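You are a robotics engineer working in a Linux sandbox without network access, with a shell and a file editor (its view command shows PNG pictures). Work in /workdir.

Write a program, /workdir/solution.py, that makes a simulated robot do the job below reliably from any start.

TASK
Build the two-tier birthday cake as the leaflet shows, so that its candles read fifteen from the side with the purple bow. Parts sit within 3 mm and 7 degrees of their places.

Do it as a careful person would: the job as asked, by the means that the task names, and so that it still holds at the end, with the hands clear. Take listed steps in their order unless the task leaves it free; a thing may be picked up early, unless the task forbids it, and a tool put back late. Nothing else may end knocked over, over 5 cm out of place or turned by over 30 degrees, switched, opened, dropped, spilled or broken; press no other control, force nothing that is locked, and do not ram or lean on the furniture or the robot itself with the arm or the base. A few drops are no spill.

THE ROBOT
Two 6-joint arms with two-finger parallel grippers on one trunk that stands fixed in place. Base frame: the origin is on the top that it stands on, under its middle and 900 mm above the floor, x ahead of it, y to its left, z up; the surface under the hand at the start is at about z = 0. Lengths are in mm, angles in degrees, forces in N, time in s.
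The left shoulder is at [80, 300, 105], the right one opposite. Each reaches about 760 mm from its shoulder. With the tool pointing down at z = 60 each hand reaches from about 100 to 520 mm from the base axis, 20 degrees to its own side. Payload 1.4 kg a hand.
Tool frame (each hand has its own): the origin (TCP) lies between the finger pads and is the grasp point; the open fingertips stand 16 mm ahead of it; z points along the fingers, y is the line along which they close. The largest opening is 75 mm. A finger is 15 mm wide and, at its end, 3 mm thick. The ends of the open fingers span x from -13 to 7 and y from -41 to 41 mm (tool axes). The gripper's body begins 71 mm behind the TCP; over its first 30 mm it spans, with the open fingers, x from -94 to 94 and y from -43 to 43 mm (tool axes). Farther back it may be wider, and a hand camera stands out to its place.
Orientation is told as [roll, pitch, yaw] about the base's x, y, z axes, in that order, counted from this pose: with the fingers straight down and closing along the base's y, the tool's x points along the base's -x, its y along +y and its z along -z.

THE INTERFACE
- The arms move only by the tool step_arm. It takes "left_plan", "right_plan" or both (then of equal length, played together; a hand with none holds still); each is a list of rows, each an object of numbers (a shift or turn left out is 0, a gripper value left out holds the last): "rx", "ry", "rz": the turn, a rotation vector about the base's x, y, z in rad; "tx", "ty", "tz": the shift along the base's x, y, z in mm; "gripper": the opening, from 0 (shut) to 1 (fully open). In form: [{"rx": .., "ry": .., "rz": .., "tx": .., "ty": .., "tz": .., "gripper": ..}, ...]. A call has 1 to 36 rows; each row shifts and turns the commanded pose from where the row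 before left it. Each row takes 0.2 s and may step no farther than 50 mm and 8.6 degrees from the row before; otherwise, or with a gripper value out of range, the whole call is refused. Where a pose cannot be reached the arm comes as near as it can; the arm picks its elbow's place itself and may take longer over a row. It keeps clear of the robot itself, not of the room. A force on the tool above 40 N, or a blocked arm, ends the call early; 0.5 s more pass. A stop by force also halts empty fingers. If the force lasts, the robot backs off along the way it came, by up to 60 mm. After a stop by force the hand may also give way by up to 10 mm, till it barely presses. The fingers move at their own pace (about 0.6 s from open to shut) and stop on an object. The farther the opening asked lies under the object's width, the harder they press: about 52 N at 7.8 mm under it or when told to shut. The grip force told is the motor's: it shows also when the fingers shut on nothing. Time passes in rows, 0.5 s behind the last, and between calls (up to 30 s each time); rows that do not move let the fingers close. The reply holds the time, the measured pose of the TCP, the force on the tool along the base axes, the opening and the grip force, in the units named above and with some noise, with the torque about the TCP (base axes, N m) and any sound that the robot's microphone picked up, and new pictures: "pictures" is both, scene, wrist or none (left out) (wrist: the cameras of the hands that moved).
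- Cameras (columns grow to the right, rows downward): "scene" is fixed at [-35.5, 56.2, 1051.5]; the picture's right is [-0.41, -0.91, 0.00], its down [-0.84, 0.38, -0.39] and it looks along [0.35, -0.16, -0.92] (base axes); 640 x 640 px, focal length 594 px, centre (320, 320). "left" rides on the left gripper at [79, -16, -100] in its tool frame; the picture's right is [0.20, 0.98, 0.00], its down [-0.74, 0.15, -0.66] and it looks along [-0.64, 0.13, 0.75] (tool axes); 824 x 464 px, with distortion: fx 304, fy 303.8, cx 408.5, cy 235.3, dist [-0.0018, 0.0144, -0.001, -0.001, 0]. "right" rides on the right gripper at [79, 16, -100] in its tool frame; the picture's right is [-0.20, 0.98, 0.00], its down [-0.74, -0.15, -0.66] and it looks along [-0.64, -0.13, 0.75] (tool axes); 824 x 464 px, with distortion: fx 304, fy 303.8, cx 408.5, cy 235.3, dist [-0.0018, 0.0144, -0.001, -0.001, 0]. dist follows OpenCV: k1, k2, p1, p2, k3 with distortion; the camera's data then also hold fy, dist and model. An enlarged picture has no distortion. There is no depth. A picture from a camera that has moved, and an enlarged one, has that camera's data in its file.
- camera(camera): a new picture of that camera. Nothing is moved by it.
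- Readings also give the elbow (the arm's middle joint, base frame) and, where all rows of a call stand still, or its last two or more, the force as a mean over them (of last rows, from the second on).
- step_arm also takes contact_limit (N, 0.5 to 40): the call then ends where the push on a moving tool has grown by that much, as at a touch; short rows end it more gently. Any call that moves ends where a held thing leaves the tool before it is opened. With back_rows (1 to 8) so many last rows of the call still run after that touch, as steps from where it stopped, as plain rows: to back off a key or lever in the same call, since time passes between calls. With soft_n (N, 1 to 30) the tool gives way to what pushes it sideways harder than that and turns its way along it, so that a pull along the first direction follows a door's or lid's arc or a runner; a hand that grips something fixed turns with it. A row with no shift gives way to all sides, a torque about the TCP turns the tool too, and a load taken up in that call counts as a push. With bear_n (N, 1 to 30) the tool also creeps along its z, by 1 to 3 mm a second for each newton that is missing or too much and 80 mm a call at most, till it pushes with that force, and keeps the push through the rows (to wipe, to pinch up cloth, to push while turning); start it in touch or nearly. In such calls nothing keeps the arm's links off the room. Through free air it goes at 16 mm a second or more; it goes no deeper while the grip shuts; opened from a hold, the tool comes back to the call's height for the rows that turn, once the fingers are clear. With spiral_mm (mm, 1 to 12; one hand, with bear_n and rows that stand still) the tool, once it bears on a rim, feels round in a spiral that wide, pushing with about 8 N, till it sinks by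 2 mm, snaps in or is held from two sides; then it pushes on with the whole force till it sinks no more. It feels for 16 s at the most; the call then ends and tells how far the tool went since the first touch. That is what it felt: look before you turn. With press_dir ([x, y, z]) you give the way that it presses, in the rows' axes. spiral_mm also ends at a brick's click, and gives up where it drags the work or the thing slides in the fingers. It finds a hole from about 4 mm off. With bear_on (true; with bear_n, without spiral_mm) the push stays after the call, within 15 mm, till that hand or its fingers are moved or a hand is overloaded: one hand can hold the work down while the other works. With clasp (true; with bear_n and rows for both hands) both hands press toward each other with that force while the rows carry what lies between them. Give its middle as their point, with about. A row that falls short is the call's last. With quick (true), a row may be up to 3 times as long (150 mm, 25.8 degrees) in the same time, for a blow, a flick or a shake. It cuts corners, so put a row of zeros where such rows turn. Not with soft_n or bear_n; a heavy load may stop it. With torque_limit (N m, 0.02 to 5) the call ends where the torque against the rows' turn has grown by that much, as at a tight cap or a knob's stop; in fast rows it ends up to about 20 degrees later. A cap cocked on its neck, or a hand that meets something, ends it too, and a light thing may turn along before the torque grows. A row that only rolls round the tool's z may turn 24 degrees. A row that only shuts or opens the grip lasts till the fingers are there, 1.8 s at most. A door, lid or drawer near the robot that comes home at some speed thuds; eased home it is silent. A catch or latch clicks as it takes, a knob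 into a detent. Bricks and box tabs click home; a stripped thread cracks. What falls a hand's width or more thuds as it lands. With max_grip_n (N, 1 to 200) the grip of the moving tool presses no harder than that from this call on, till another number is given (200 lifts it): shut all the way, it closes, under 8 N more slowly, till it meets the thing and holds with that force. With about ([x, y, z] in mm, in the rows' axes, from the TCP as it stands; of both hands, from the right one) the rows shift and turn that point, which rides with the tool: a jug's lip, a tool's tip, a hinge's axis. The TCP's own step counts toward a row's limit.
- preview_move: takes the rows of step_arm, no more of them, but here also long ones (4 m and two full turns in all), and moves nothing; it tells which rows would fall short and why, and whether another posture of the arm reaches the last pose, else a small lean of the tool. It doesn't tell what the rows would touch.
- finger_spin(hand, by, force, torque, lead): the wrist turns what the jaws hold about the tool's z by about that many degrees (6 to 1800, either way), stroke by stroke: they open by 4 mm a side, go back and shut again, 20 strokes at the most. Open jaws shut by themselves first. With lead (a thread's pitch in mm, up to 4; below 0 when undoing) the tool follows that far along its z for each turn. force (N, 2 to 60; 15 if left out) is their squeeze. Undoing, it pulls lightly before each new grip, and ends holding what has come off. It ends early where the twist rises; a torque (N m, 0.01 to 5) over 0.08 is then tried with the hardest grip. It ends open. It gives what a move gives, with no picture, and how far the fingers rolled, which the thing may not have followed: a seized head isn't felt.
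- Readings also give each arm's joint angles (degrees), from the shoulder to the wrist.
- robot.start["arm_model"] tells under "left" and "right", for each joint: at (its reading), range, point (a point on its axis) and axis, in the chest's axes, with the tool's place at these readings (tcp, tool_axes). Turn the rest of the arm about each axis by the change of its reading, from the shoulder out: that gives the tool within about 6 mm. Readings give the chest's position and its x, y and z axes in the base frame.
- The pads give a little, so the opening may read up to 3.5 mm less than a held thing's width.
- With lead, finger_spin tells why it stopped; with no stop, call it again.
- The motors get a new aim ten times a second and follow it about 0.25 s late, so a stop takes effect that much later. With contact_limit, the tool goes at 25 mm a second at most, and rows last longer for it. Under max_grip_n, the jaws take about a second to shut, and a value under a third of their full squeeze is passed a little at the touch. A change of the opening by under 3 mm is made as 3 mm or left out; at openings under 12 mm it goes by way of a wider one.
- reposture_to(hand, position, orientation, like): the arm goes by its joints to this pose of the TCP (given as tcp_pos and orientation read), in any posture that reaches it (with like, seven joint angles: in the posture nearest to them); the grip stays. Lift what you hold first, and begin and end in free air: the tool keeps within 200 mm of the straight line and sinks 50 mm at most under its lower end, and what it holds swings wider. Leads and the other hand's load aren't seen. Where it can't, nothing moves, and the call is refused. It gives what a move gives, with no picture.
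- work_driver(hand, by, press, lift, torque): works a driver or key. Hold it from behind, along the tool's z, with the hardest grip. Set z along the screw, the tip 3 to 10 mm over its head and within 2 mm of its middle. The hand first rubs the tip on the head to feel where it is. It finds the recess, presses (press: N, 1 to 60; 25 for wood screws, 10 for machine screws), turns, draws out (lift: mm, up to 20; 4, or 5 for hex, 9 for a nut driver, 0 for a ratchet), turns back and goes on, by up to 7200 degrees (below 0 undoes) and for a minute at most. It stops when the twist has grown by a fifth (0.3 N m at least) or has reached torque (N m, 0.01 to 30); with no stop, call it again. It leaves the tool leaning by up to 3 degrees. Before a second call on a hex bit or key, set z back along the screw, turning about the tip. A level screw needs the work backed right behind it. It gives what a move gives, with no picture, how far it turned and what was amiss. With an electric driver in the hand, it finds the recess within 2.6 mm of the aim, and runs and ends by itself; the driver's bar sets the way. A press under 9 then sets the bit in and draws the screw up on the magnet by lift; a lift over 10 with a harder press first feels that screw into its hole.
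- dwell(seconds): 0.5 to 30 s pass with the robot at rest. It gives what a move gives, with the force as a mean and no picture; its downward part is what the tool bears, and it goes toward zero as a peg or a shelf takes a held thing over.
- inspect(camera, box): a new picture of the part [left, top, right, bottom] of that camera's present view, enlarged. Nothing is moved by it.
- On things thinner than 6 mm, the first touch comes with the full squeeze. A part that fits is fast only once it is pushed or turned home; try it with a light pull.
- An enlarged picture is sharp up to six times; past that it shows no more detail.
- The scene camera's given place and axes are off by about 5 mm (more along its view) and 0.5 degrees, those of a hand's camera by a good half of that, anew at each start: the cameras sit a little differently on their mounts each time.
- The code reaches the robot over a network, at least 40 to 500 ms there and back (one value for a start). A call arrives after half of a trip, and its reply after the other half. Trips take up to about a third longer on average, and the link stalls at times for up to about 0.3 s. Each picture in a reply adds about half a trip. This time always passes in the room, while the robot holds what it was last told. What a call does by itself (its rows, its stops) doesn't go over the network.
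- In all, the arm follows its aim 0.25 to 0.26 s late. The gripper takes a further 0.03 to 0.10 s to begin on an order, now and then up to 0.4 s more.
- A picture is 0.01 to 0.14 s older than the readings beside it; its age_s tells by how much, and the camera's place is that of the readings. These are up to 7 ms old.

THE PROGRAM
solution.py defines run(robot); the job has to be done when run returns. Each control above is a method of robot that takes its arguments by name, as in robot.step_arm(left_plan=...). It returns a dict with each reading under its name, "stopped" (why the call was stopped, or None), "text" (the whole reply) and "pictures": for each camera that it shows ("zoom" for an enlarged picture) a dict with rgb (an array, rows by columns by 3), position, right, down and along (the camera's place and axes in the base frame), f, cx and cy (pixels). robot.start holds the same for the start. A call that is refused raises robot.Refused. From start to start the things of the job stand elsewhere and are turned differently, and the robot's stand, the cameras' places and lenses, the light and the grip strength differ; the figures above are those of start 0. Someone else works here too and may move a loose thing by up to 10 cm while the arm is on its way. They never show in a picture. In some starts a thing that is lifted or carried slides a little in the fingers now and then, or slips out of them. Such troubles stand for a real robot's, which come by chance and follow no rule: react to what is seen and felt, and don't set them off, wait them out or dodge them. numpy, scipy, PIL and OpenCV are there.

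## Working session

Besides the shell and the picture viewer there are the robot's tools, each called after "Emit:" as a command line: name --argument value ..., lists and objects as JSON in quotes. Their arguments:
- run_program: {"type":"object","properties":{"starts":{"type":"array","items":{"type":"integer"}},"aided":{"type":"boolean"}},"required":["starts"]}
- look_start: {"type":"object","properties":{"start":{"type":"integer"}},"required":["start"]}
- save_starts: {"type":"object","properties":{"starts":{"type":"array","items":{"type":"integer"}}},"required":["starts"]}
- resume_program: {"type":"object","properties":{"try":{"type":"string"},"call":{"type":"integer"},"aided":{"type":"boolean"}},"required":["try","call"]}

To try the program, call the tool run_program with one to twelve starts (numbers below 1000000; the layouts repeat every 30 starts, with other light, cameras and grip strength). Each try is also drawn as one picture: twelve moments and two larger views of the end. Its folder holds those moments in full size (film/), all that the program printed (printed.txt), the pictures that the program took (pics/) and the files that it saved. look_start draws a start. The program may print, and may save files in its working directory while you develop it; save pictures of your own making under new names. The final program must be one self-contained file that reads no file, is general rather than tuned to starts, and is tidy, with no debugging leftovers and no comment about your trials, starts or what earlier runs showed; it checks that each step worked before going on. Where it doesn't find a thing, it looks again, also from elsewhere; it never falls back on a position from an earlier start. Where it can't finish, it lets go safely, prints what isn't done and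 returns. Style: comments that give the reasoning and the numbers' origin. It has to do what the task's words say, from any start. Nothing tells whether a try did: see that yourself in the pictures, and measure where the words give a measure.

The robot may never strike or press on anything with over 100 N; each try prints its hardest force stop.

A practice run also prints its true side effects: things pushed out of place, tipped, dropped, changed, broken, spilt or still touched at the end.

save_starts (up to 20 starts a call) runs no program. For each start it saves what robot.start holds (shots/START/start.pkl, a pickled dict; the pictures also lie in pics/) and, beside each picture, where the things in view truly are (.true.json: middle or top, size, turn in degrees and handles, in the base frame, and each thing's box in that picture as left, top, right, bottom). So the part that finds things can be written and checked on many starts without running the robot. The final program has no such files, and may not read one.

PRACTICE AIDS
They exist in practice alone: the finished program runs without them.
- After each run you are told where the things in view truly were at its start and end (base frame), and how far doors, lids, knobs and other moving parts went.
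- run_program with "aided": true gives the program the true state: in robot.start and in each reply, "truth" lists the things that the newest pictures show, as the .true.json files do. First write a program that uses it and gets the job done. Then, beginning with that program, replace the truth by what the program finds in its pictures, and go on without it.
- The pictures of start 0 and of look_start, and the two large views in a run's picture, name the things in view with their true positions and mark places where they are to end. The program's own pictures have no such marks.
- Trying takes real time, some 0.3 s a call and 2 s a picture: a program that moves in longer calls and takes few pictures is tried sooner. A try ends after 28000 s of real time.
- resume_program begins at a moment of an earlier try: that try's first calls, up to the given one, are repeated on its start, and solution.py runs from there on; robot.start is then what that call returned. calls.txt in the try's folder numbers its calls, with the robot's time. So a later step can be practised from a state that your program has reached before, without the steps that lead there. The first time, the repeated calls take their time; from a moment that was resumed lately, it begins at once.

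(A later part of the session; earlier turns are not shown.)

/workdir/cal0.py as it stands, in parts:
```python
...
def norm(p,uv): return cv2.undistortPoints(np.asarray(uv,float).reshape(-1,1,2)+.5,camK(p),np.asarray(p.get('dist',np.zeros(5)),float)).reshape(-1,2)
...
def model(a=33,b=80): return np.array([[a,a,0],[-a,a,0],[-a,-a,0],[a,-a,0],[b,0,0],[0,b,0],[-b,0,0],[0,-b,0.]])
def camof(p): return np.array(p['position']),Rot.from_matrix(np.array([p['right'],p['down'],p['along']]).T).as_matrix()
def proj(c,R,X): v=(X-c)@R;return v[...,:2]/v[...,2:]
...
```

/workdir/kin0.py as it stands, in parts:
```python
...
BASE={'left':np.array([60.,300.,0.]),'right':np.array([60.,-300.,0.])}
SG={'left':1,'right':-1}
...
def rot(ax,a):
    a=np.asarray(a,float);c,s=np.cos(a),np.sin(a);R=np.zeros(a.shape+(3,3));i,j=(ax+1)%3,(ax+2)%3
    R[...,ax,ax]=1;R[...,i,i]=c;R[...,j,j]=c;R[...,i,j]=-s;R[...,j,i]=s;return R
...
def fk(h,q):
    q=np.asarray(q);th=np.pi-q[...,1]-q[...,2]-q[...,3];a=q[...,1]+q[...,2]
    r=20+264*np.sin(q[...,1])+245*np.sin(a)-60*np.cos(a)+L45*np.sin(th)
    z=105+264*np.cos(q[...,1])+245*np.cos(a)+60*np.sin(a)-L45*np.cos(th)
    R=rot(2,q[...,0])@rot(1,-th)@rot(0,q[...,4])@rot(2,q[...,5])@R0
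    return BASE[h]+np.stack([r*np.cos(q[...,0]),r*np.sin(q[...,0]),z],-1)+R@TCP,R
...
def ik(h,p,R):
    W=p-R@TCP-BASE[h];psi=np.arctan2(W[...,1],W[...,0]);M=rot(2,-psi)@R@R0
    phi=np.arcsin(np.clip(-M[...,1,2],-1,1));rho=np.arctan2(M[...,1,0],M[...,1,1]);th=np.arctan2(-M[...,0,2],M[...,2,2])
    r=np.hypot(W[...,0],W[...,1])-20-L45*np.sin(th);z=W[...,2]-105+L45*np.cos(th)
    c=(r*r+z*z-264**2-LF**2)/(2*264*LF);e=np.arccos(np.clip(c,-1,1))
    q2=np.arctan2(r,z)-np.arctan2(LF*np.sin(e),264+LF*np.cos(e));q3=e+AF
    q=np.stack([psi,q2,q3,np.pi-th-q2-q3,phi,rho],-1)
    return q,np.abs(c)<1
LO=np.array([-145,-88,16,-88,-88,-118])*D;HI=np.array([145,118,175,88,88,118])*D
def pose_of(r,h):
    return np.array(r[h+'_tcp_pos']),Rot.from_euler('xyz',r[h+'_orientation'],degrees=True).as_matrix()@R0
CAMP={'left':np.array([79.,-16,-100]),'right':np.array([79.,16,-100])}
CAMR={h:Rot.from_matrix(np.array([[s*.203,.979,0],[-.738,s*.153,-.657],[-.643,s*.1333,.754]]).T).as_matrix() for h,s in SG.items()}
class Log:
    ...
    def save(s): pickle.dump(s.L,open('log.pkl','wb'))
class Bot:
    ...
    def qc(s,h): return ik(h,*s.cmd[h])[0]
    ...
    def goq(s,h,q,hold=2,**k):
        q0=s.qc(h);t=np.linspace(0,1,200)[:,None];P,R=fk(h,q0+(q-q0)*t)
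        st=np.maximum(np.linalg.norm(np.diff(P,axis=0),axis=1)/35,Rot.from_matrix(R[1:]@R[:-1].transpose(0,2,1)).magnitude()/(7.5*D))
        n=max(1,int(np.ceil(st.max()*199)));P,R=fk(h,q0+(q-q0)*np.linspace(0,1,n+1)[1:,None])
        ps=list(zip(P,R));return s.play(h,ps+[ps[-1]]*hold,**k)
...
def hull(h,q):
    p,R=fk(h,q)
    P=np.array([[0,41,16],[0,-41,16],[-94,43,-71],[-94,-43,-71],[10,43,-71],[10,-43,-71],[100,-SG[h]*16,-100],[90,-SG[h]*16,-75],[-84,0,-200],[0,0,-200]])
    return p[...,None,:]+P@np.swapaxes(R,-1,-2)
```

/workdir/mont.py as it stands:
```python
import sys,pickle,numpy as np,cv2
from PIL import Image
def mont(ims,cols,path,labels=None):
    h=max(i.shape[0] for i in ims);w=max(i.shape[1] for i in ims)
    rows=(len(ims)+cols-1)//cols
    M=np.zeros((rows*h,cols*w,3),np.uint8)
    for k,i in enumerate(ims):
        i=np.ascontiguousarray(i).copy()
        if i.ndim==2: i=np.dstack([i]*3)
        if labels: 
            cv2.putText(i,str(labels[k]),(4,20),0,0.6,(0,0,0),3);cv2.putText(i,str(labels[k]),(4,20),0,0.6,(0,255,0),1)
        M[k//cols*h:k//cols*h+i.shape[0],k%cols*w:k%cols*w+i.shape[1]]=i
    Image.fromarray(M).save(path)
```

View /workdir/tmp/a15.png

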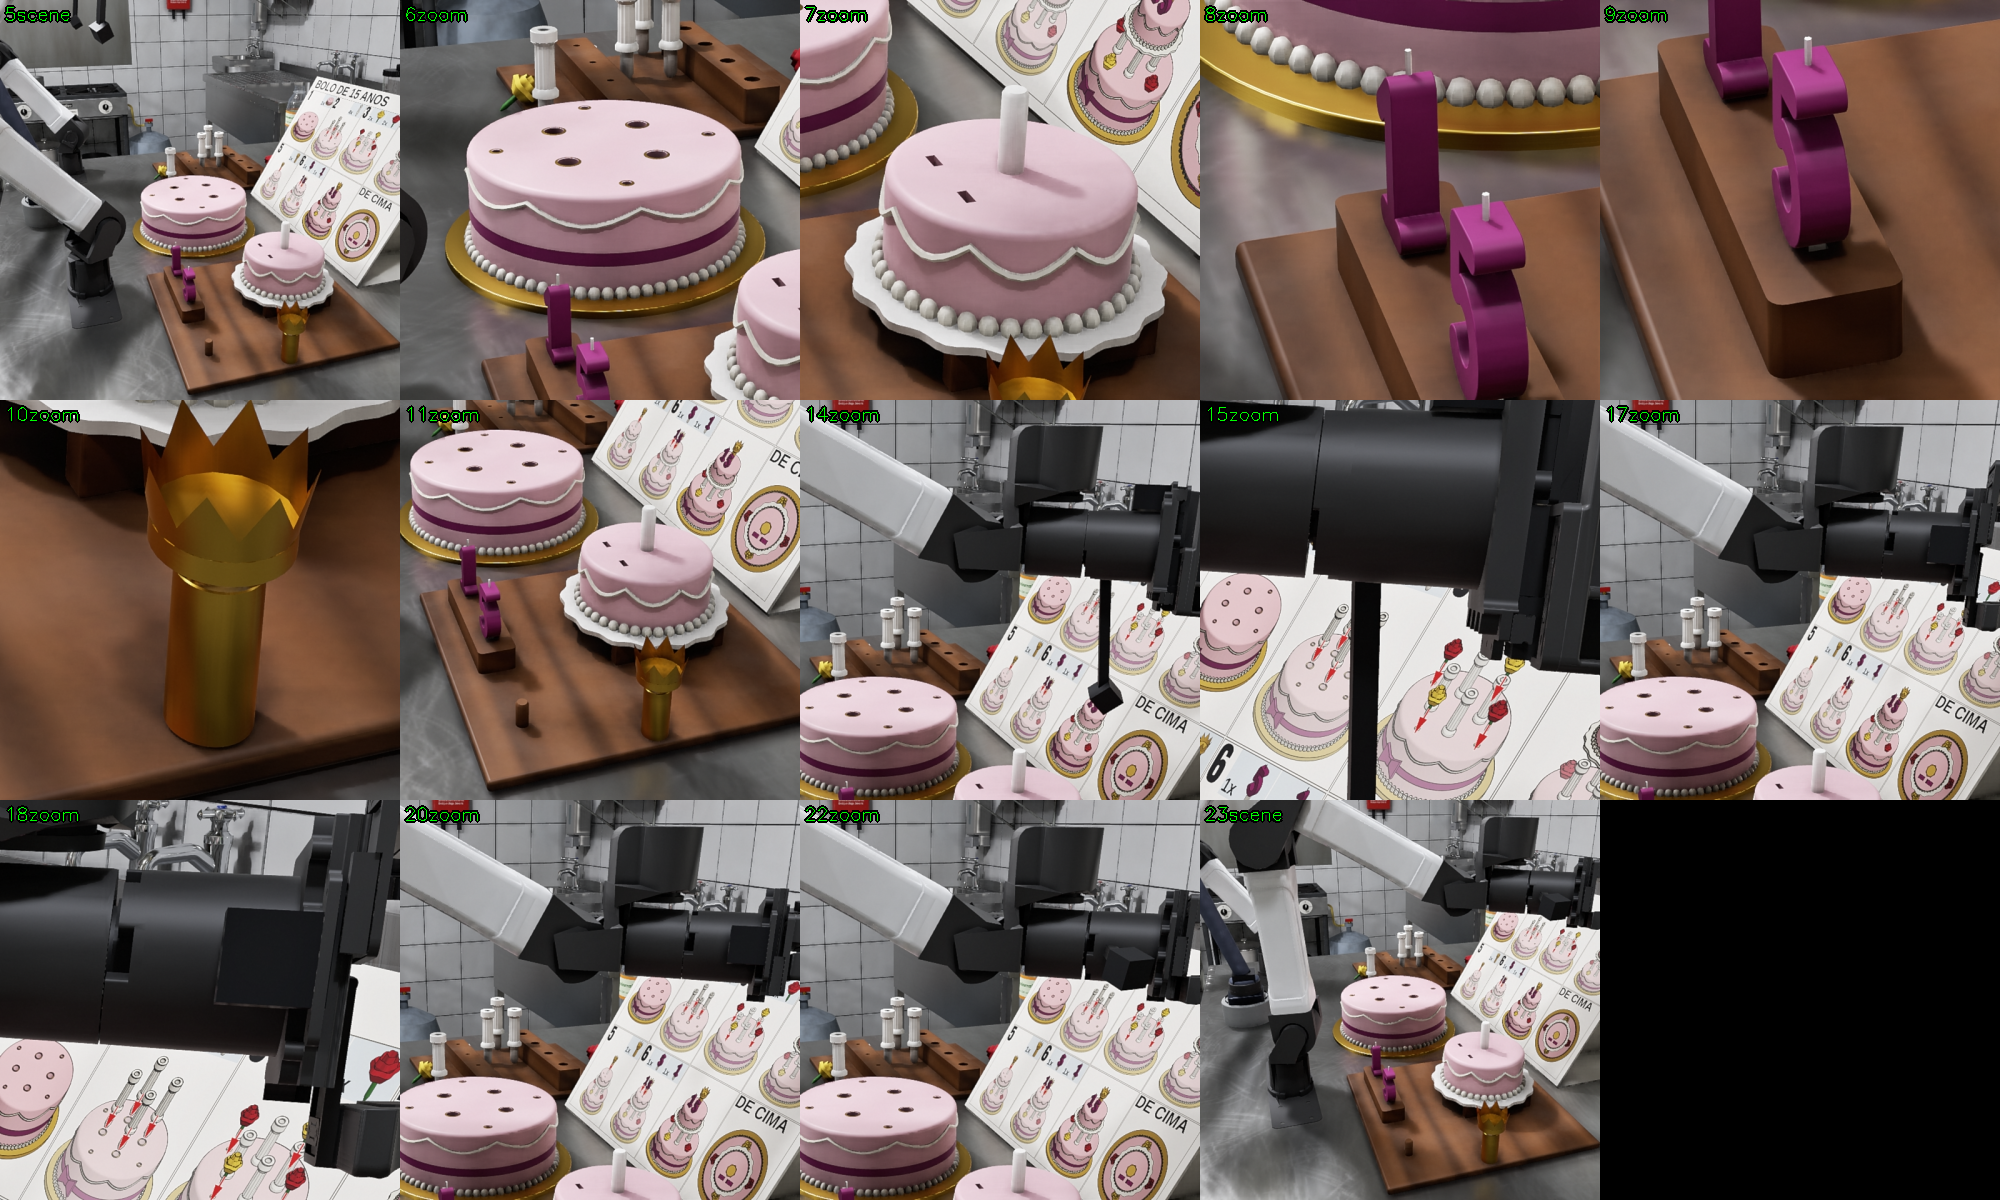

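View /workdir/tmp/a3.png

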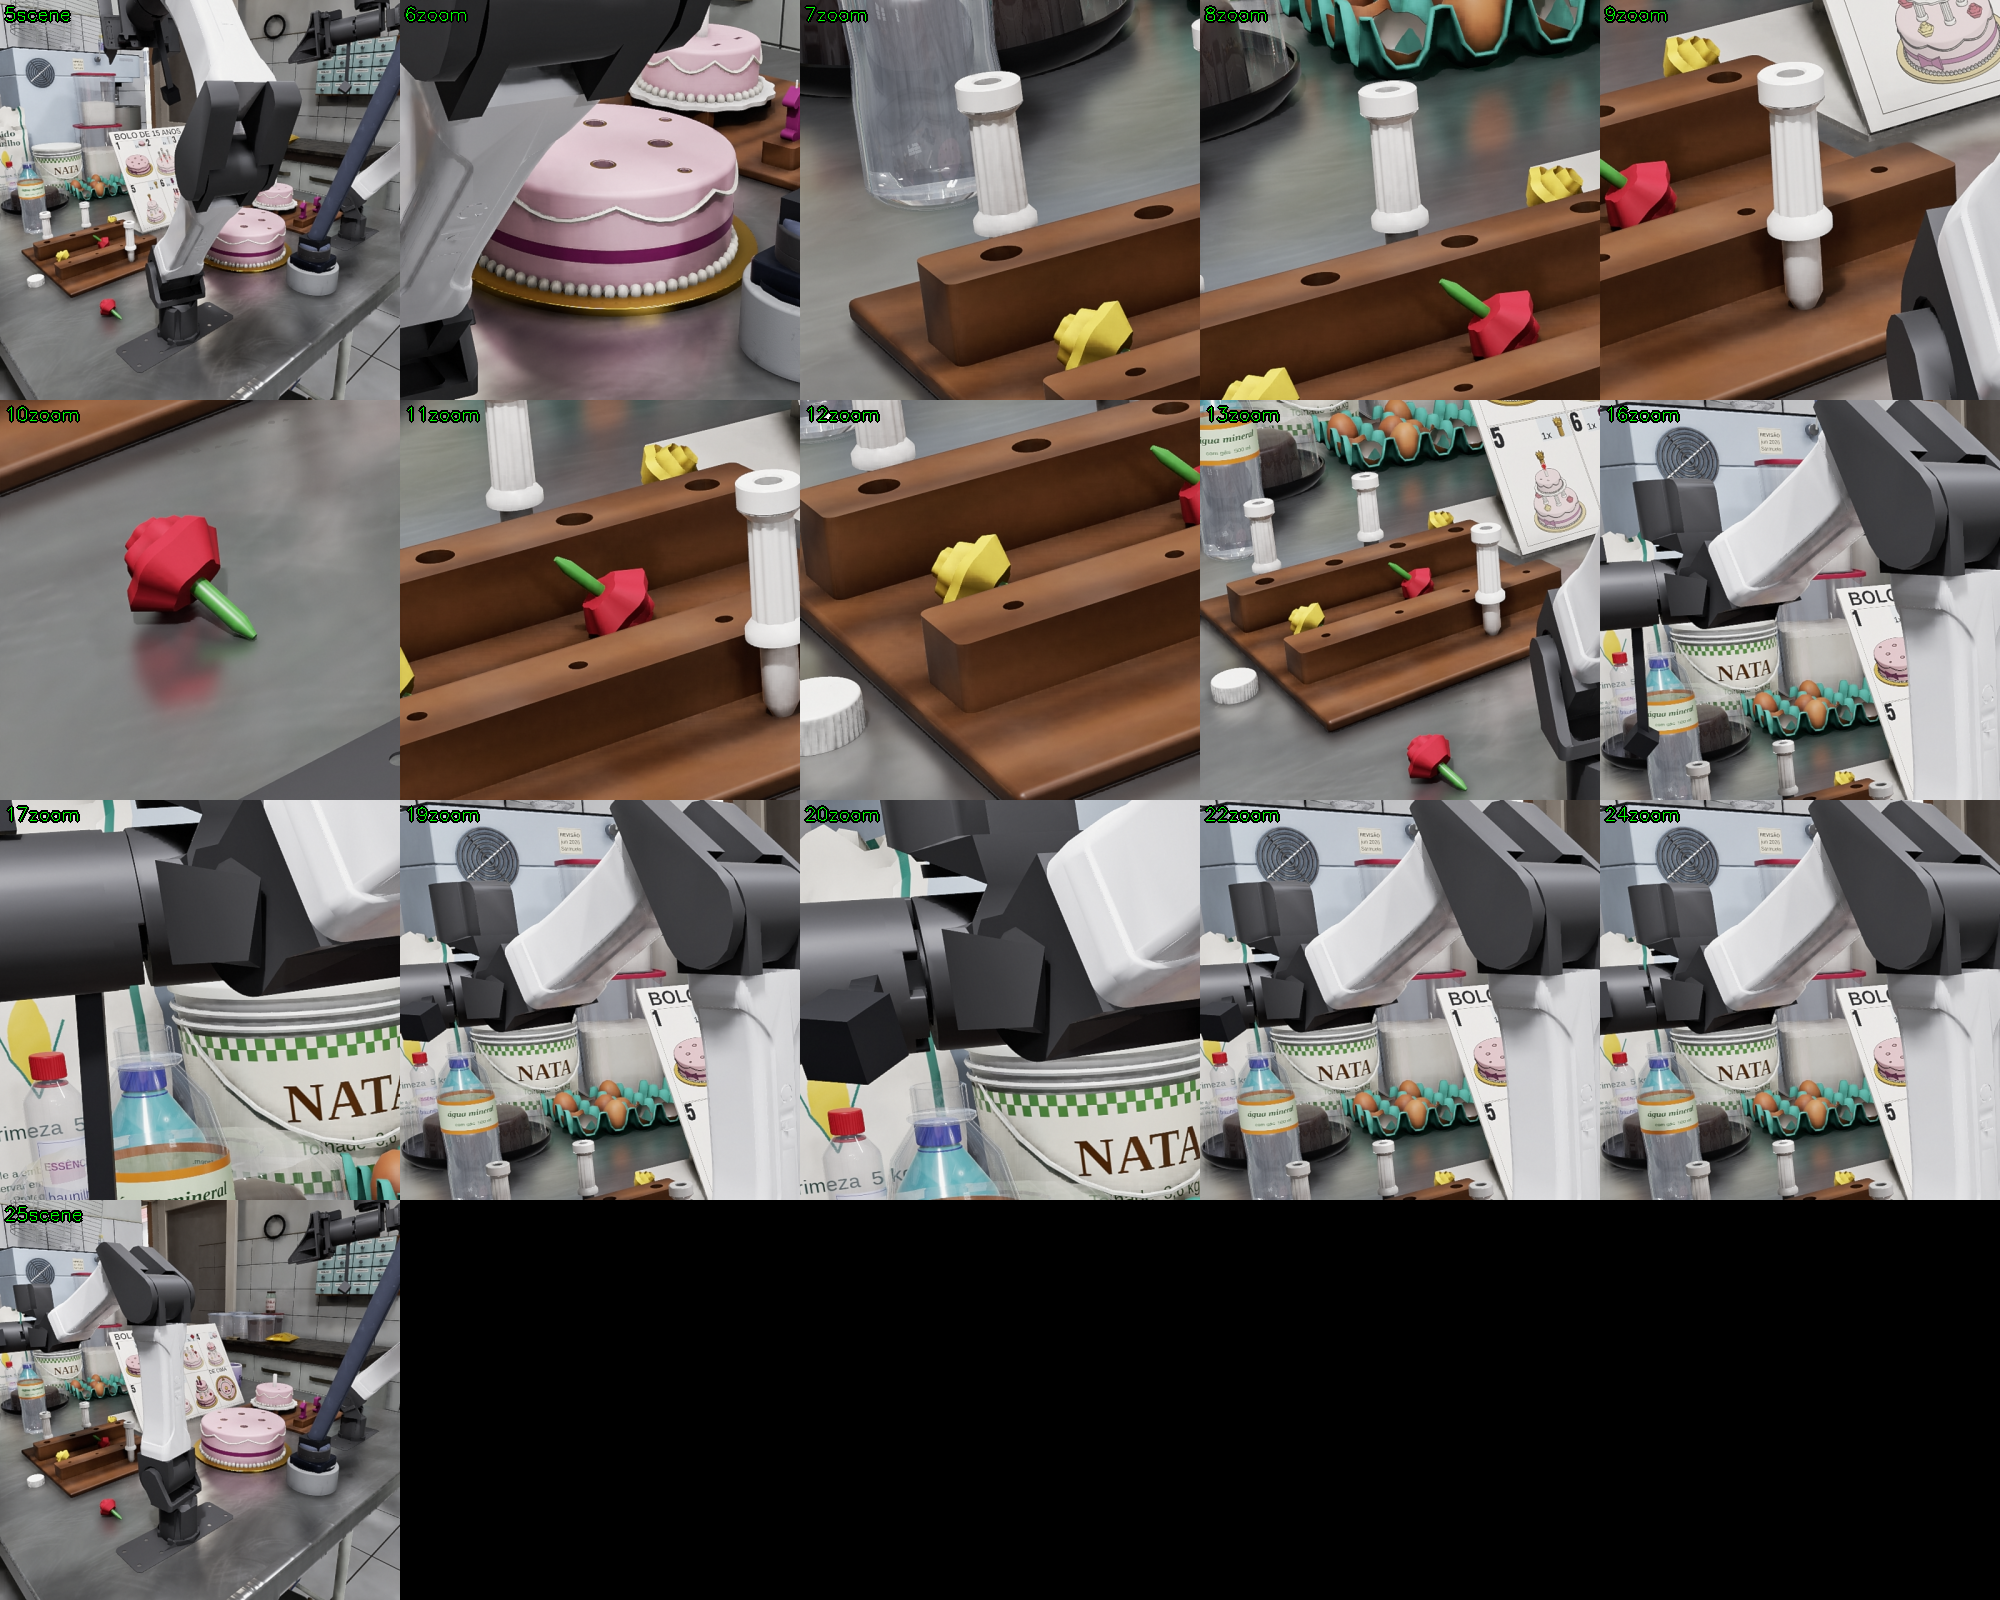

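```bash
cd /workdir; cat > rect.py <<'E'
from cal0 import *
def pix(p,X):
    c,R=camof(p);v=(np.asarray(X,float)-c)@R;x=v[...,0]/v[...,2];y=v[...,1]/v[...,2]
    if 'dist' in p:
        k1,k2,p1,p2,k3=p['dist'];r=x*x+y*y;m=1+k1*r+k2*r*r
        x,y=x*m+2*p1*x*y+p2*(r+2*x*x),y*m+p1*(r+2*y*y)+2*p2*x*y
    return np.stack([x*p['f']+p['cx']-.5,y*p.get('fy',p['f'])+p['cy']-.5],-1)
def rect(p,O,ex,ey,xr,yr,s=6,g=10,gain=1):
    xs=np.arange(xr[0],xr[1],1/s);ys=np.arange(yr[1],yr[0],-1/s)
    X=np.array(O)+xs[None,:,None]*np.array(ex)+ys[:,None,None]*np.array(ey)
    u=pix(p,X).astype(np.float32);im=cv2.remap(p['rgb'],u[...,0],u[...,1],cv2.INTER_LINEAR)
    im=(255*(im/255.)**(1/gain)).astype(np.uint8);o=im.copy()
    for x in range(int(np.ceil(xr[0]/g))*g,int(xr[1]),g):
        a=int(round((x-xr[0])*s));cv2.line(o,(a,0),(a,9999),(0,255,255),1)
    for y in range(int(np.ceil(yr[0]/g))*g,int(yr[1]),g):
        a=int(round((yr[1]-y)*s));cv2.line(o,(0,a),(9999,a),(0,255,255),1)
    im=cv2.addWeighted(im,.6,o,.4,0);gg=g*(1 if g*s>34 else 2)
    for x in range(int(np.ceil(xr[0]/gg))*gg,int(xr[1]),gg): cv2.putText(im,str(x),(int((x-xr[0])*s)+1,11),0,.38,(255,255,0),1)
    for y in range(int(np.ceil(yr[0]/gg))*gg,int(yr[1]),gg): cv2.putText(im,str(y),(1,int((yr[1]-y)*s)-1),0,.38,(255,255,0),1)
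    return im
def face(p,O,ax=(0,0,1.)):
    e=np.cross(np.array(O)-p['position'],ax);return e/np.linalg.norm(e)
def hcat(ims,path):
    h=max(i.shape[0] for i in ims);Image.fromarray(np.hstack([np.pad(i,((0,h-i.shape[0]),(0,4),(0,0))) for i in ims])).save(path)
def load(run): return pickle.load(open(f'/workdir/runs/{run}/log.pkl','rb'))
E
python3 -c "
from rect import *
A=load('005_start15');B=load('005_start3');z=lambda L,i:L[i][2]['pictures']['zoom'];Z=(0,0,1.)
p=z(B,9);O=[319,224,10];a=rect(p,O,face(p,O),Z,(-25,25),(-10,110),6)
p=z(A,10);O=[273,-551,10];b=rect(p,O,face(p,O),Z,(-30,30),(-10,90),6)
p=z(A,7);O=[330,-415,0];c=rect(p,O,face(p,O),Z,(-85,85),(-10,140),5)
hcat([a,b,c],'tmp/a.png')
"
cat > solution.py <<'E'
import sys; sys.path.insert(0,'/workdir')
from kin0 import *
def run(robot):
    robot=Log(robot);b=Bot(robot);sc=robot.start['pictures']['scene']
    c=sc['position'];Rc=np.array([sc['right'],sc['down'],sc['along']]).T
    def zoom(X,size):
        v=(np.array(X)-c)@Rc;u=v[:2]/v[2]*sc['f']+320;h=max(size/v[2]*sc['f']/2,54)
        u=np.clip(u,h,640-h)
        r=robot.inspect(camera='scene',box=[int(u[0]-h),int(u[1]-h),int(u[0]+h),int(u[1]+h)])
    for h in ('left','right'):
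        b.goq(h,np.array([0,-10,75,75,0,0])*D)
    b.goq('left',np.array([20,-40,80,60,0,0])*D)
    h='right'
    P=np.array([330,-480,290.]);v=P-c;v/=np.linalg.norm(v)
    z=np.cross(v,[0,0,1.]);z/=np.linalg.norm(z);z*=np.sign(z[0])
    up=np.cross(z,v);up*=np.sign(up[2]);x=-up
    for roll,g in ((0,1),(90,1),(90,0),(-90,.4)):
        R=np.array([x,np.cross(z,x),z]).T@rot(2,roll*D);q,ok=ik(h,P+z*120+R[:,0]*44,R)
        if not(ok and (q>LO).all() and (q<HI).all()): print('no',np.round(q/D));continue
        b.goq(h,q,g=g,hold=5);zoom(P+z*40,260)
    robot.camera(camera='scene')
    b.goq(h,np.array([0,-10,75,75,0,0])*D,g=1)
    # close views of the things on the right board
    T={t['name']:np.array(t['centre']) for t in robot.start['truth']};rng=np.random.default_rng(0)
    def view(X,d0,dist,size):
        q=rng.uniform(LO+5*D,HI-5*D,(600000,6));q[:,0]*=.6
        H=hull(h,q);q=q[(H[...,2].min(-1)>135)&((H[...,0]-np.minimum(H[...,2],300)*0.5).max(-1)<410)&(np.hypot(H[...,0],H[...,1]).min(-1)>150)&(np.hypot(H[...,0]-60,H[...,1]+300).min(-1)>110)]
        p,R=fk(h,q);cc=p+R@CAMP[h];w=X-cc;v=np.einsum('nji,nj->ni',R@CAMR[h],w);d=np.linalg.norm(v,axis=1)
        s=np.where((v[:,2]>0)&(abs(v[:,0]/v[:,2])<.6)&(v[:,1]/v[:,2]<-.25)&(v[:,1]/v[:,2]>-.5),(w/d[:,None])@np.array(d0)/np.linalg.norm(d0)-abs(d-dist)/1500,-9);i=s.argmax()
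        b.goq(h,np.array([b.qc(h)[0]/D,-10,75,75,0,0])*D,hold=0);b.goq(h,np.r_[q[i,0],np.array([-10,75,75])*D,q[i,4:]],hold=0);b.goq(h,q[i],pictures='wrist')
        u=v[i,:2]/v[i,2]*304+[408,235];k=max(69,size/v[i,2]*304*.9);u=np.clip(u,[k,k*.563],[824-k,464-k*.563])
        robot.inspect(camera=h,box=[int(u[0]-k),int(u[1]-k*.563),int(u[0]+k),int(u[1]+k*.563)])
    C=(T['purple one candle']+T['purple five candle'])/2
    view(C+[0,0,10],[-1,0,-.5],170,110);view(C,[0,0,-1],200,130);view(T['small pink cake']+[0,0,10],[0,0,-1],170,150)
    robot.save()
E
```

```text
(no output)
```

View /workdir/tmp/a.png

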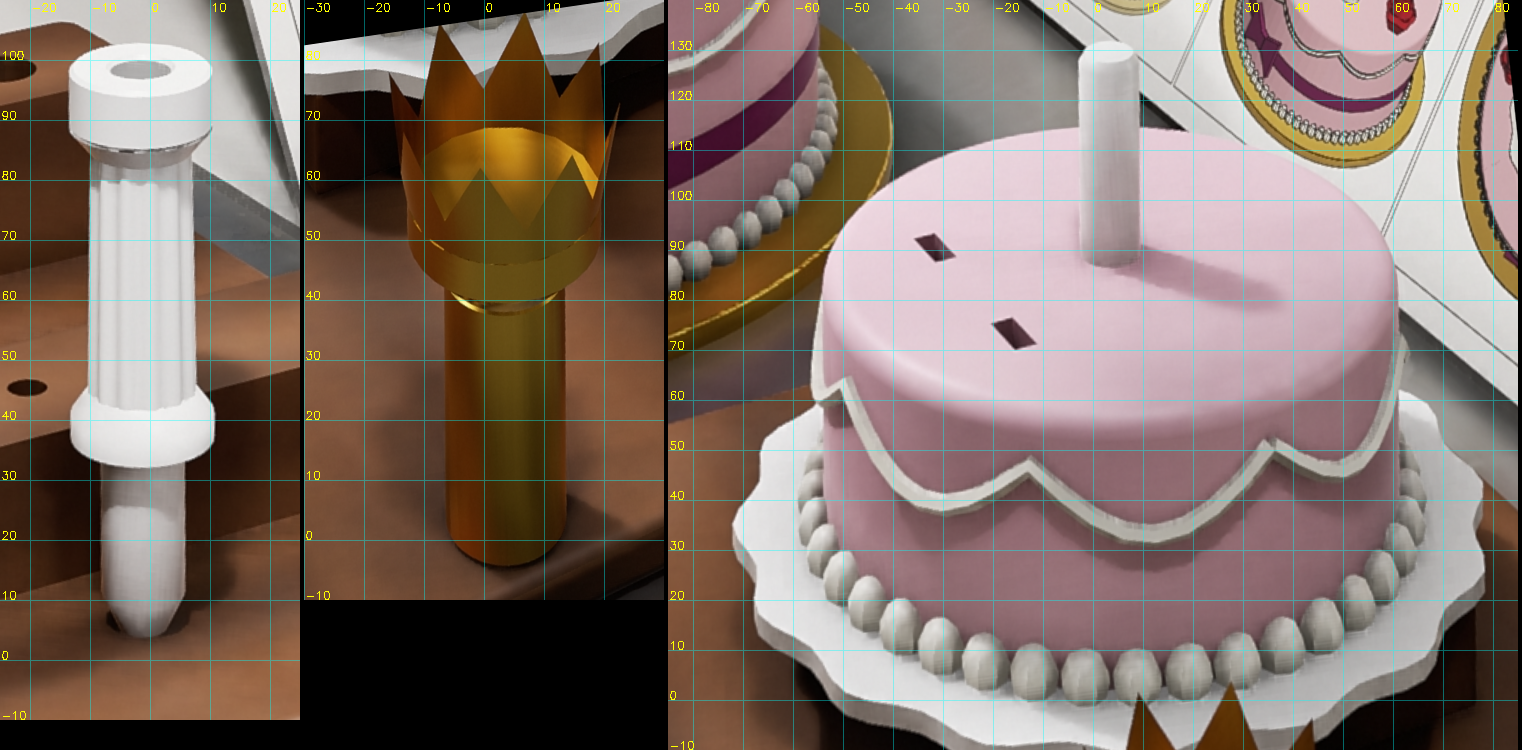

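Emit:
run_program --starts '[7]' --aided true

```text
start 7: the program ran to its end; ended at 61 s after 25 calls; force stops 0; side effects: none; picture: runs/006_start7/film.png
truly, at the start (base frame, mm): large pink cake middle [274.0, -170.0, 40.0], turned 88.0 degrees; white cake pillar middle [425.0, 123.0, 57.0], turned 72.0 degrees; white cake pillar middle [552.0, 114.0, 57.0], turned -10.0 degrees; white cake pillar middle [267.0, 186.0, 47.0], turned -145.0 degrees; white cake pillar middle [546.0, 27.0, 57.0], turned -54.0 degrees; red rose pick middle [615.0, 109.0, 15.0], turned -141.0 degrees; red rose pick middle [437.0, 182.0, 34.0], turned -163.0 degrees; yellow rose pick middle [420.0, 4.0, 22.0], turned 13.0 degrees; small pink cake middle [312.0, -430.0, 73.0], turned -88.0 degrees; purple one candle middle [165.0, -370.0, 44.0], turned -88.0 degrees; purple five candle middle [167.0, -445.0, 44.0], turned -88.0 degrees; gold crown topper middle [231.0, -571.0, 45.0], turned -40.0 degrees; water bottle cap middle [382.0, 312.0, 7.0], turned -90.0 degrees; leaflet middle [526.0, -237.0, 133.0], turned -90.0 degrees; dark trimmings board middle [418.0, 155.0, 22.0], turned -90.0 degrees; dark tier board middle [267.0, -451.0, 15.0], turned -88.0 degrees
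truly, at the end (base frame, mm): large pink cake middle [274.0, -170.0, 40.0], turned 88.0 degrees; white cake pillar middle [425.0, 123.0, 57.0], turned 72.0 degrees; white cake pillar middle [552.0, 114.0, 57.0], turned -10.0 degrees; white cake pillar middle [546.0, 27.0, 57.0], turned -54.0 degrees; red rose pick middle [615.0, 109.0, 15.0], turned -141.0 degrees; red rose pick middle [437.0, 182.0, 34.0], turned -163.0 degrees; yellow rose pick middle [420.0, 4.0, 22.0], turned 13.0 degrees; small pink cake middle [312.0, -430.0, 73.0], turned -88.0 degrees; purple one candle middle [165.0, -370.0, 44.0], turned -88.0 degrees; purple five candle middle [167.0, -445.0, 44.0], turned -88.0 degrees; gold crown topper middle [231.0, -571.0, 45.0], turned -40.0 degrees; dark tier board middle [267.0, -451.0, 15.0], turned -88.0 degrees; leaflet middle [526.0, -237.0, 133.0], turned -90.0 degrees; wooden cone board middle [468.0, -445.0, -170.0], turned -90.0 degrees; zested lime middle [730.0, -360.0, 27.0], turned -159.0 degrees; small black dish middle [755.0, -375.0, 15.0], turned -90.0 degrees
```

```bash
cd /workdir; python3 -c "
from rect import *
A=load('006_start7');ims=[]
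I=[i for i,(n,k,r) in enumerate(A) if n=='inspect'];print(I)
for j,i in enumerate(I[:4]):
    p=A[i][2]['pictures']['zoom'];t,R=pose_of(A[i-1][2],'right')
    if j==0: ims.append(rect(p,t,-R[:,0],-R[:,2],(-110,130),(-30,240),2.6,gain=1.8))
    elif j<3: ims.append(rect(p,t-R[:,0]*20,R[:,1],-R[:,2],(-85,85),(-30,240),2.6,gain=1.8))
hcat(ims,'tmp/a.png')
mont([A[i][2]['pictures']['zoom']['rgb'] for i in I[4:]]+[A[I[4]-1][2]['pictures']['right']['rgb']],2,'tmp/b.png')
"
```

```text
[5, 7, 9, 11, 17, 21, 25]
```

View /workdir/tmp/a.png

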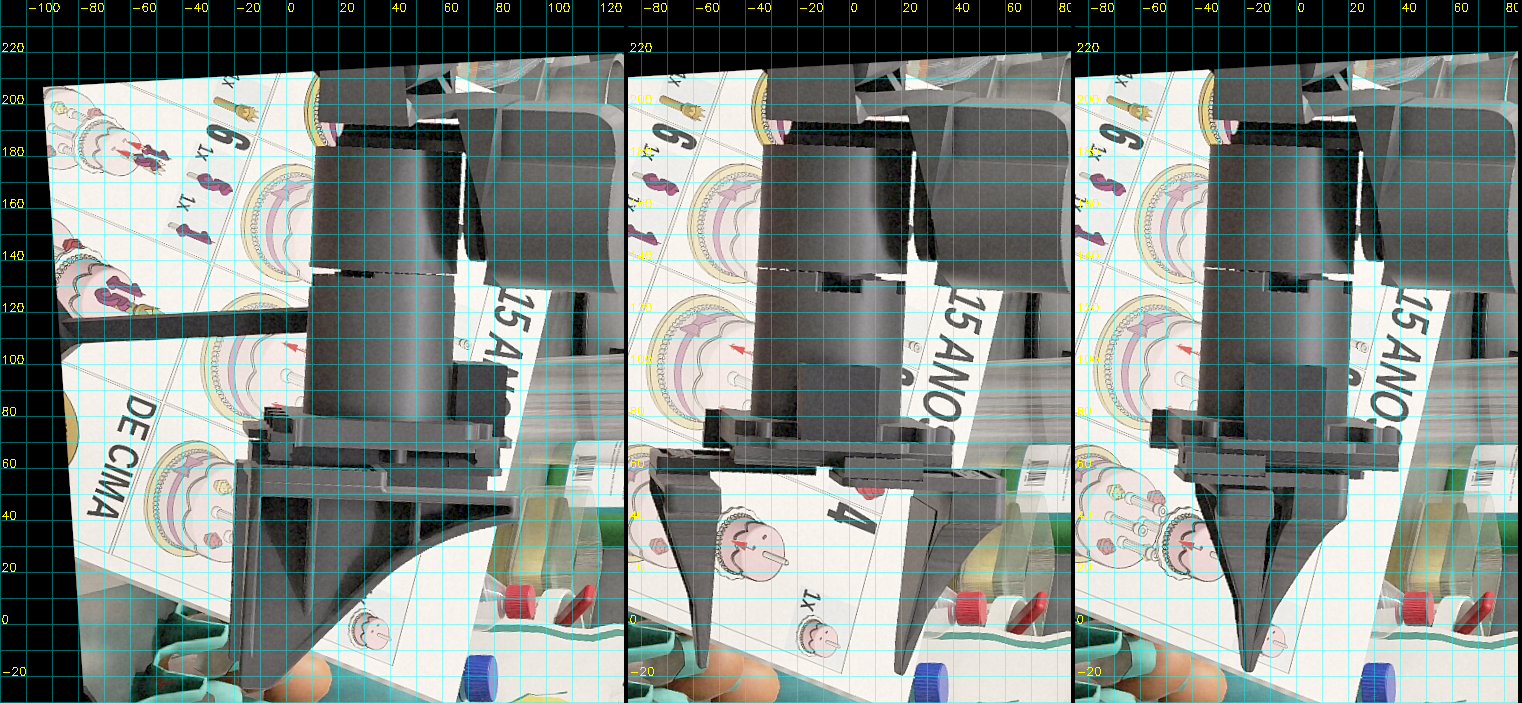

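View /workdir/tmp/b.png

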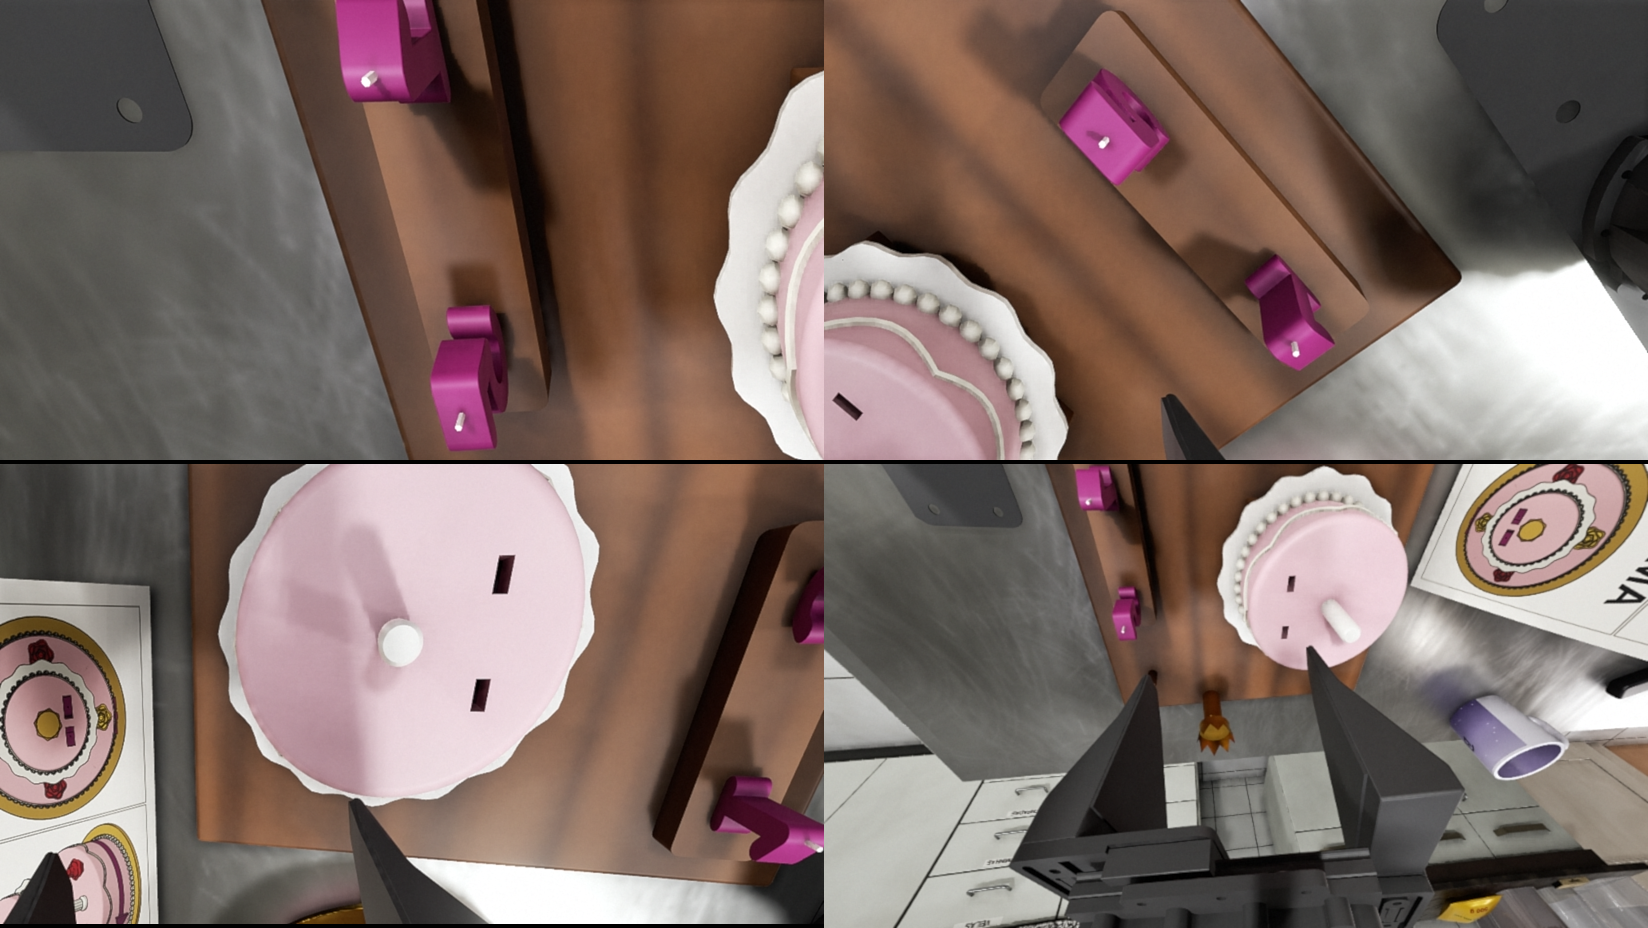

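```bash
cd /workdir; cat > g0.py <<'E'
from rect import *
def sect(*S): return np.array([[x,y,z] for z,x0,x1,y0,y1 in S for x in (x0,x1) for y in (y0,y1)],float)
FING=[sect((16,-1,5,0,2.5),(4,-12,7,0,5.5),(-28,-40,8,0,15)),sect((-28,-40,8,0,15),(-42,-62,8,0,30),(-64,-62,8,0,30)),sect((-42,-62,-60,0,30),(-48,-97,-60,0,20),(-60,-97,-60,0,20))]
BODY=[sect((-54,-95,6,-47,47),(-84,-95,6,-47,47))]
ims=[]
for run,h in (('004_start14','left'),('004_start14','right')):
    L=load(run);P=[r['pictures'][h] for n,k,r in L if h in r['pictures']]
    m=np.percentile(np.array([p['rgb'] for p in P]),70,axis=0).astype(np.uint8);m=(255*(m/255.)**.6).astype(np.uint8)
    p=dict(P[0]);p.update(position=CAMP[h],right=CAMR[h][:,0],down=CAMR[h][:,1],along=CAMR[h][:,2])
    m=cv2.resize(m,None,fx=2,fy=2)
    for V in [(f+[0,37.5,0])*[1,s,1] for f in FING for s in (1,-1)]+BODY:
        u=(pix(p,V)+.5)*2;cv2.polylines(m,[cv2.convexHull(u.astype(np.int32))],1,(255,255,0),1)
    ims.append(m[300:,280:1380])
mont(ims,1,'tmp/a.png')
E
python3 g0.py
```

```text
(no output)
```

View /workdir/tmp/a.png

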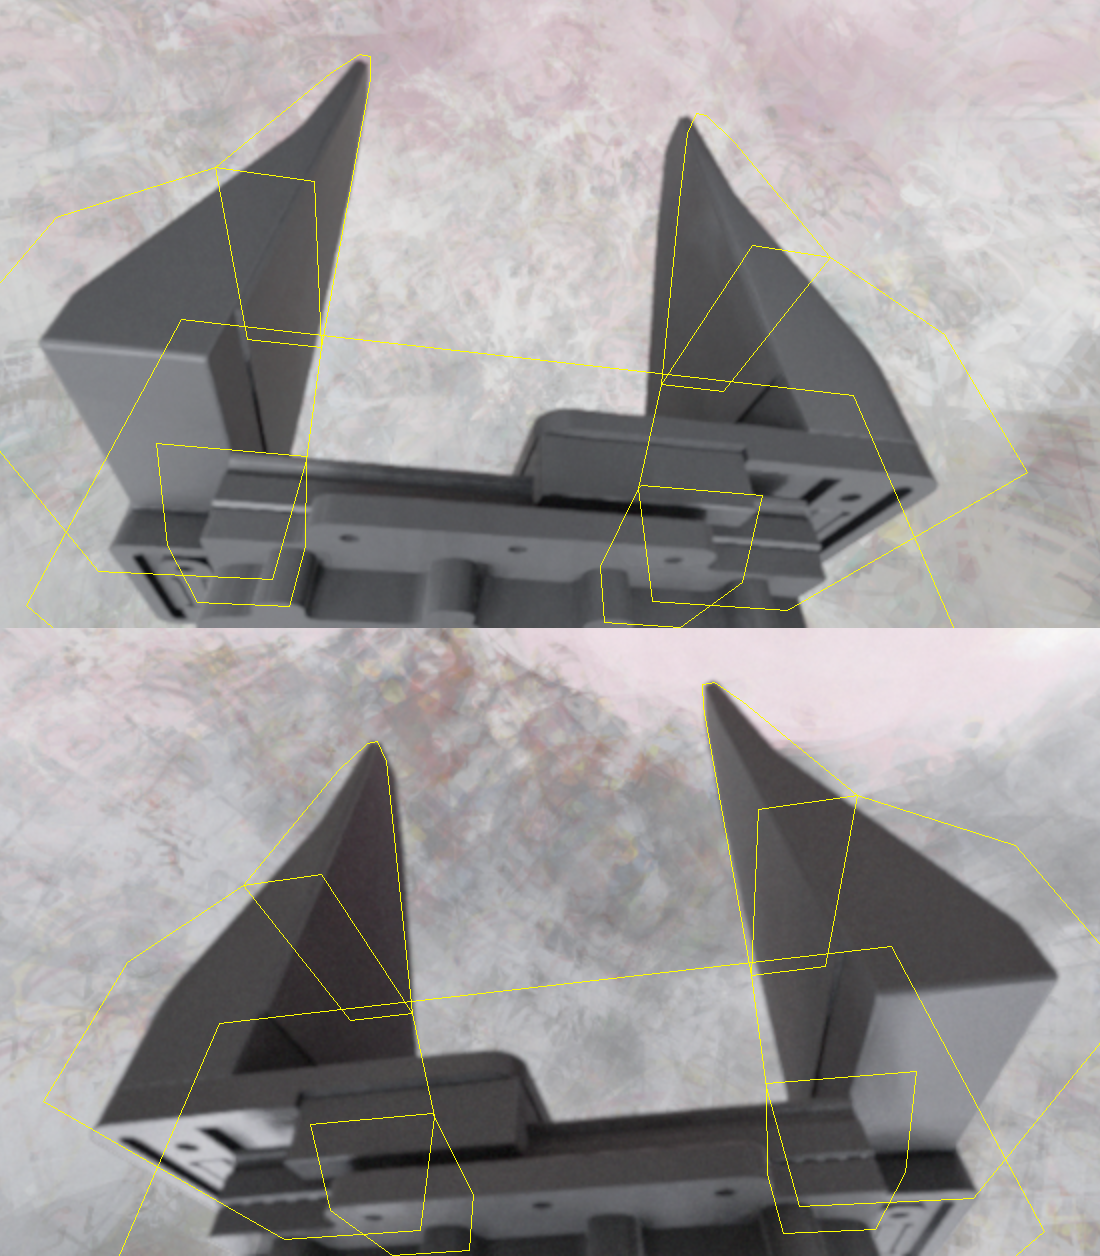

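```bash
cd /workdir; cat > surv.py <<'E'
from kin0 import *
np.set_printoptions(linewidth=200,suppress=True)
rng=np.random.default_rng(3)
def safe(h,q):
    H=hull(h,q);H=np.concatenate([H,(fk(h,q)[0]+fk(h,q)[1]@np.array([-44,0,-166.]))[...,None,:]],-2)
    need=np.where(H[...,0]>520,310,np.where(H[...,0]>440,230,190))
    return (H[...,2]>need).all(-1)&(np.hypot(H[...,0]+20,H[...,1]).min(-1)>130)&(H[...,0].min(-1)>20)&((H[...,1]*SG[h]).min(-1)>-60)
def cover(h,q,X):
    p,R=fk(h,q);c=p+R@CAMP[h];w=X[None]-c[:,None];v=np.einsum('nji,nkj->nki',R@CAMR[h],w);d=np.linalg.norm(w,axis=2)
    u=v[...,0]/v[...,2]*304+408;vv=v[...,1]/v[...,2]*304+235
    ok=(v[...,2]>0)&(u>25)&(u<800)&(vv>15)&(vv<445)&(vv<165+np.maximum(abs(u-408)-120,0)*.9)
    el=-w[...,2]/d
    return ok*np.clip((el-.5)/.35,0,1)*np.clip(330/d,0,1),c
for h,N,reg in (('left',9,(120,720,-60,540)),('right',6,(80,420,-640,-80))):
    q=rng.uniform(LO+7*D,HI-7*D,(300000,6));q[:,0]*=.65;q=q[safe(h,q)][:6000]
    g=np.stack(np.meshgrid(np.linspace(*reg[:2],13),np.linspace(*reg[2:],13),[20]),-1).reshape(-1,3)
    g=g[np.linalg.norm(g[:,:2]-BASE[h][:2],axis=1)>110]
    ck=np.stack(np.meshgrid([190,270,350],[-200,-110,-20,70],[80]),-1).reshape(-1,3)
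    X=np.r_[g,ck];wt=np.r_[np.ones(len(g)),np.ones(len(ck))*5]
    C,c=cover(h,q,X);sel=list(rng.choice(len(q),N))
    for it in range(5):
        for k in range(N):
            o=[s for i,s in enumerate(sel) if i!=k];S=C[o].sum(0)
            sc=((1-np.exp(-(S+C)/1.8))*wt).sum(1)
            sc-=sum(6*np.exp(-np.linalg.norm(c-c[s],axis=1)**2/100**2)+1.2*np.exp(-((q[:,5]-q[s,5])/.6)**2)+.8*np.exp(-((q[:,4]-q[s,4])/.4)**2) for s in o)
            sel[k]=sc.argmax()
    import itertools
    home=np.array([0,-10,75,75,0,0])*D;Q=np.r_[[home],q[sel]];M=np.abs((Q[:,None]-Q[None])*[1.5,1.5,1.5,1,1,1]).max(-1)
    for i in range(len(Q)):
        for j in range(len(Q)): M[i,j]+=9*(not safe(h,Q[i]+(Q[j]-Q[i])*np.linspace(0,1,25)[:,None]).all())
    best=min(itertools.permutations(range(1,N+1)),key=lambda p:M[0,p[0]]+M[p[-1],0]+sum(M[a,b] for a,b in zip(p,p[1:])))
    print(h,M[0,best[0]]+M[best[-1],0]+sum(M[a,b] for a,b in zip(best,best[1:])),np.round(Q[list(best)]/D).astype(int).tolist());print(np.round(c[sel][np.array(best)-1]).astype(int).tolist())
    n=(C[sel]>.15).sum(0);print(np.bincount(n[:len(g)]),n[len(g):])
E
python3 surv.py
```

```text
left 11.070718251493924 [[-29, -35, 105, 76, 54, -53], [14, -24, 89, 79, 15, -108], [-11, 1, 39, 77, 3, -101], [35, 26, 62, 71, -69, 17], [15, -12, 108, 60, -46, 103], [13, -16, 83, 75, -43, 95], [-25, 15, 63, 80, -24, 82], [-35, -26, 70, 78, -23, 81], [-13, -6, 88, 78, 7, 33]]
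[[136, 378, 379], [213, 476, 432], [339, 376, 540], [343, 403, 324], [353, 246, 384], [280, 215, 496], [315, 28, 391], [61, 129, 513], [227, 187, 289]]
[ 3 41 54 41 21  5] [0 1 1 3 3 3 4 4 3 4 5 3]
right 9.711674019740746 [[-21, -12, 107, 64, 37, -75], [24, -42, 102, 64, 3, -105], [45, 6, 76, 79, 13, -75], [15, -1, 70, 79, -14, 89], [-27, -43, 108, 71, -18, 95], [10, -16, 110, 63, -59, 39]]
[[309, -247, 347], [162, -125, 439], [177, 11, 350], [351, -363, 411], [88, -469, 383], [193, -367, 312]]
[16 70 52 12  6] [3 2 2 3 2 2 2 1 1 1 1 1]
```

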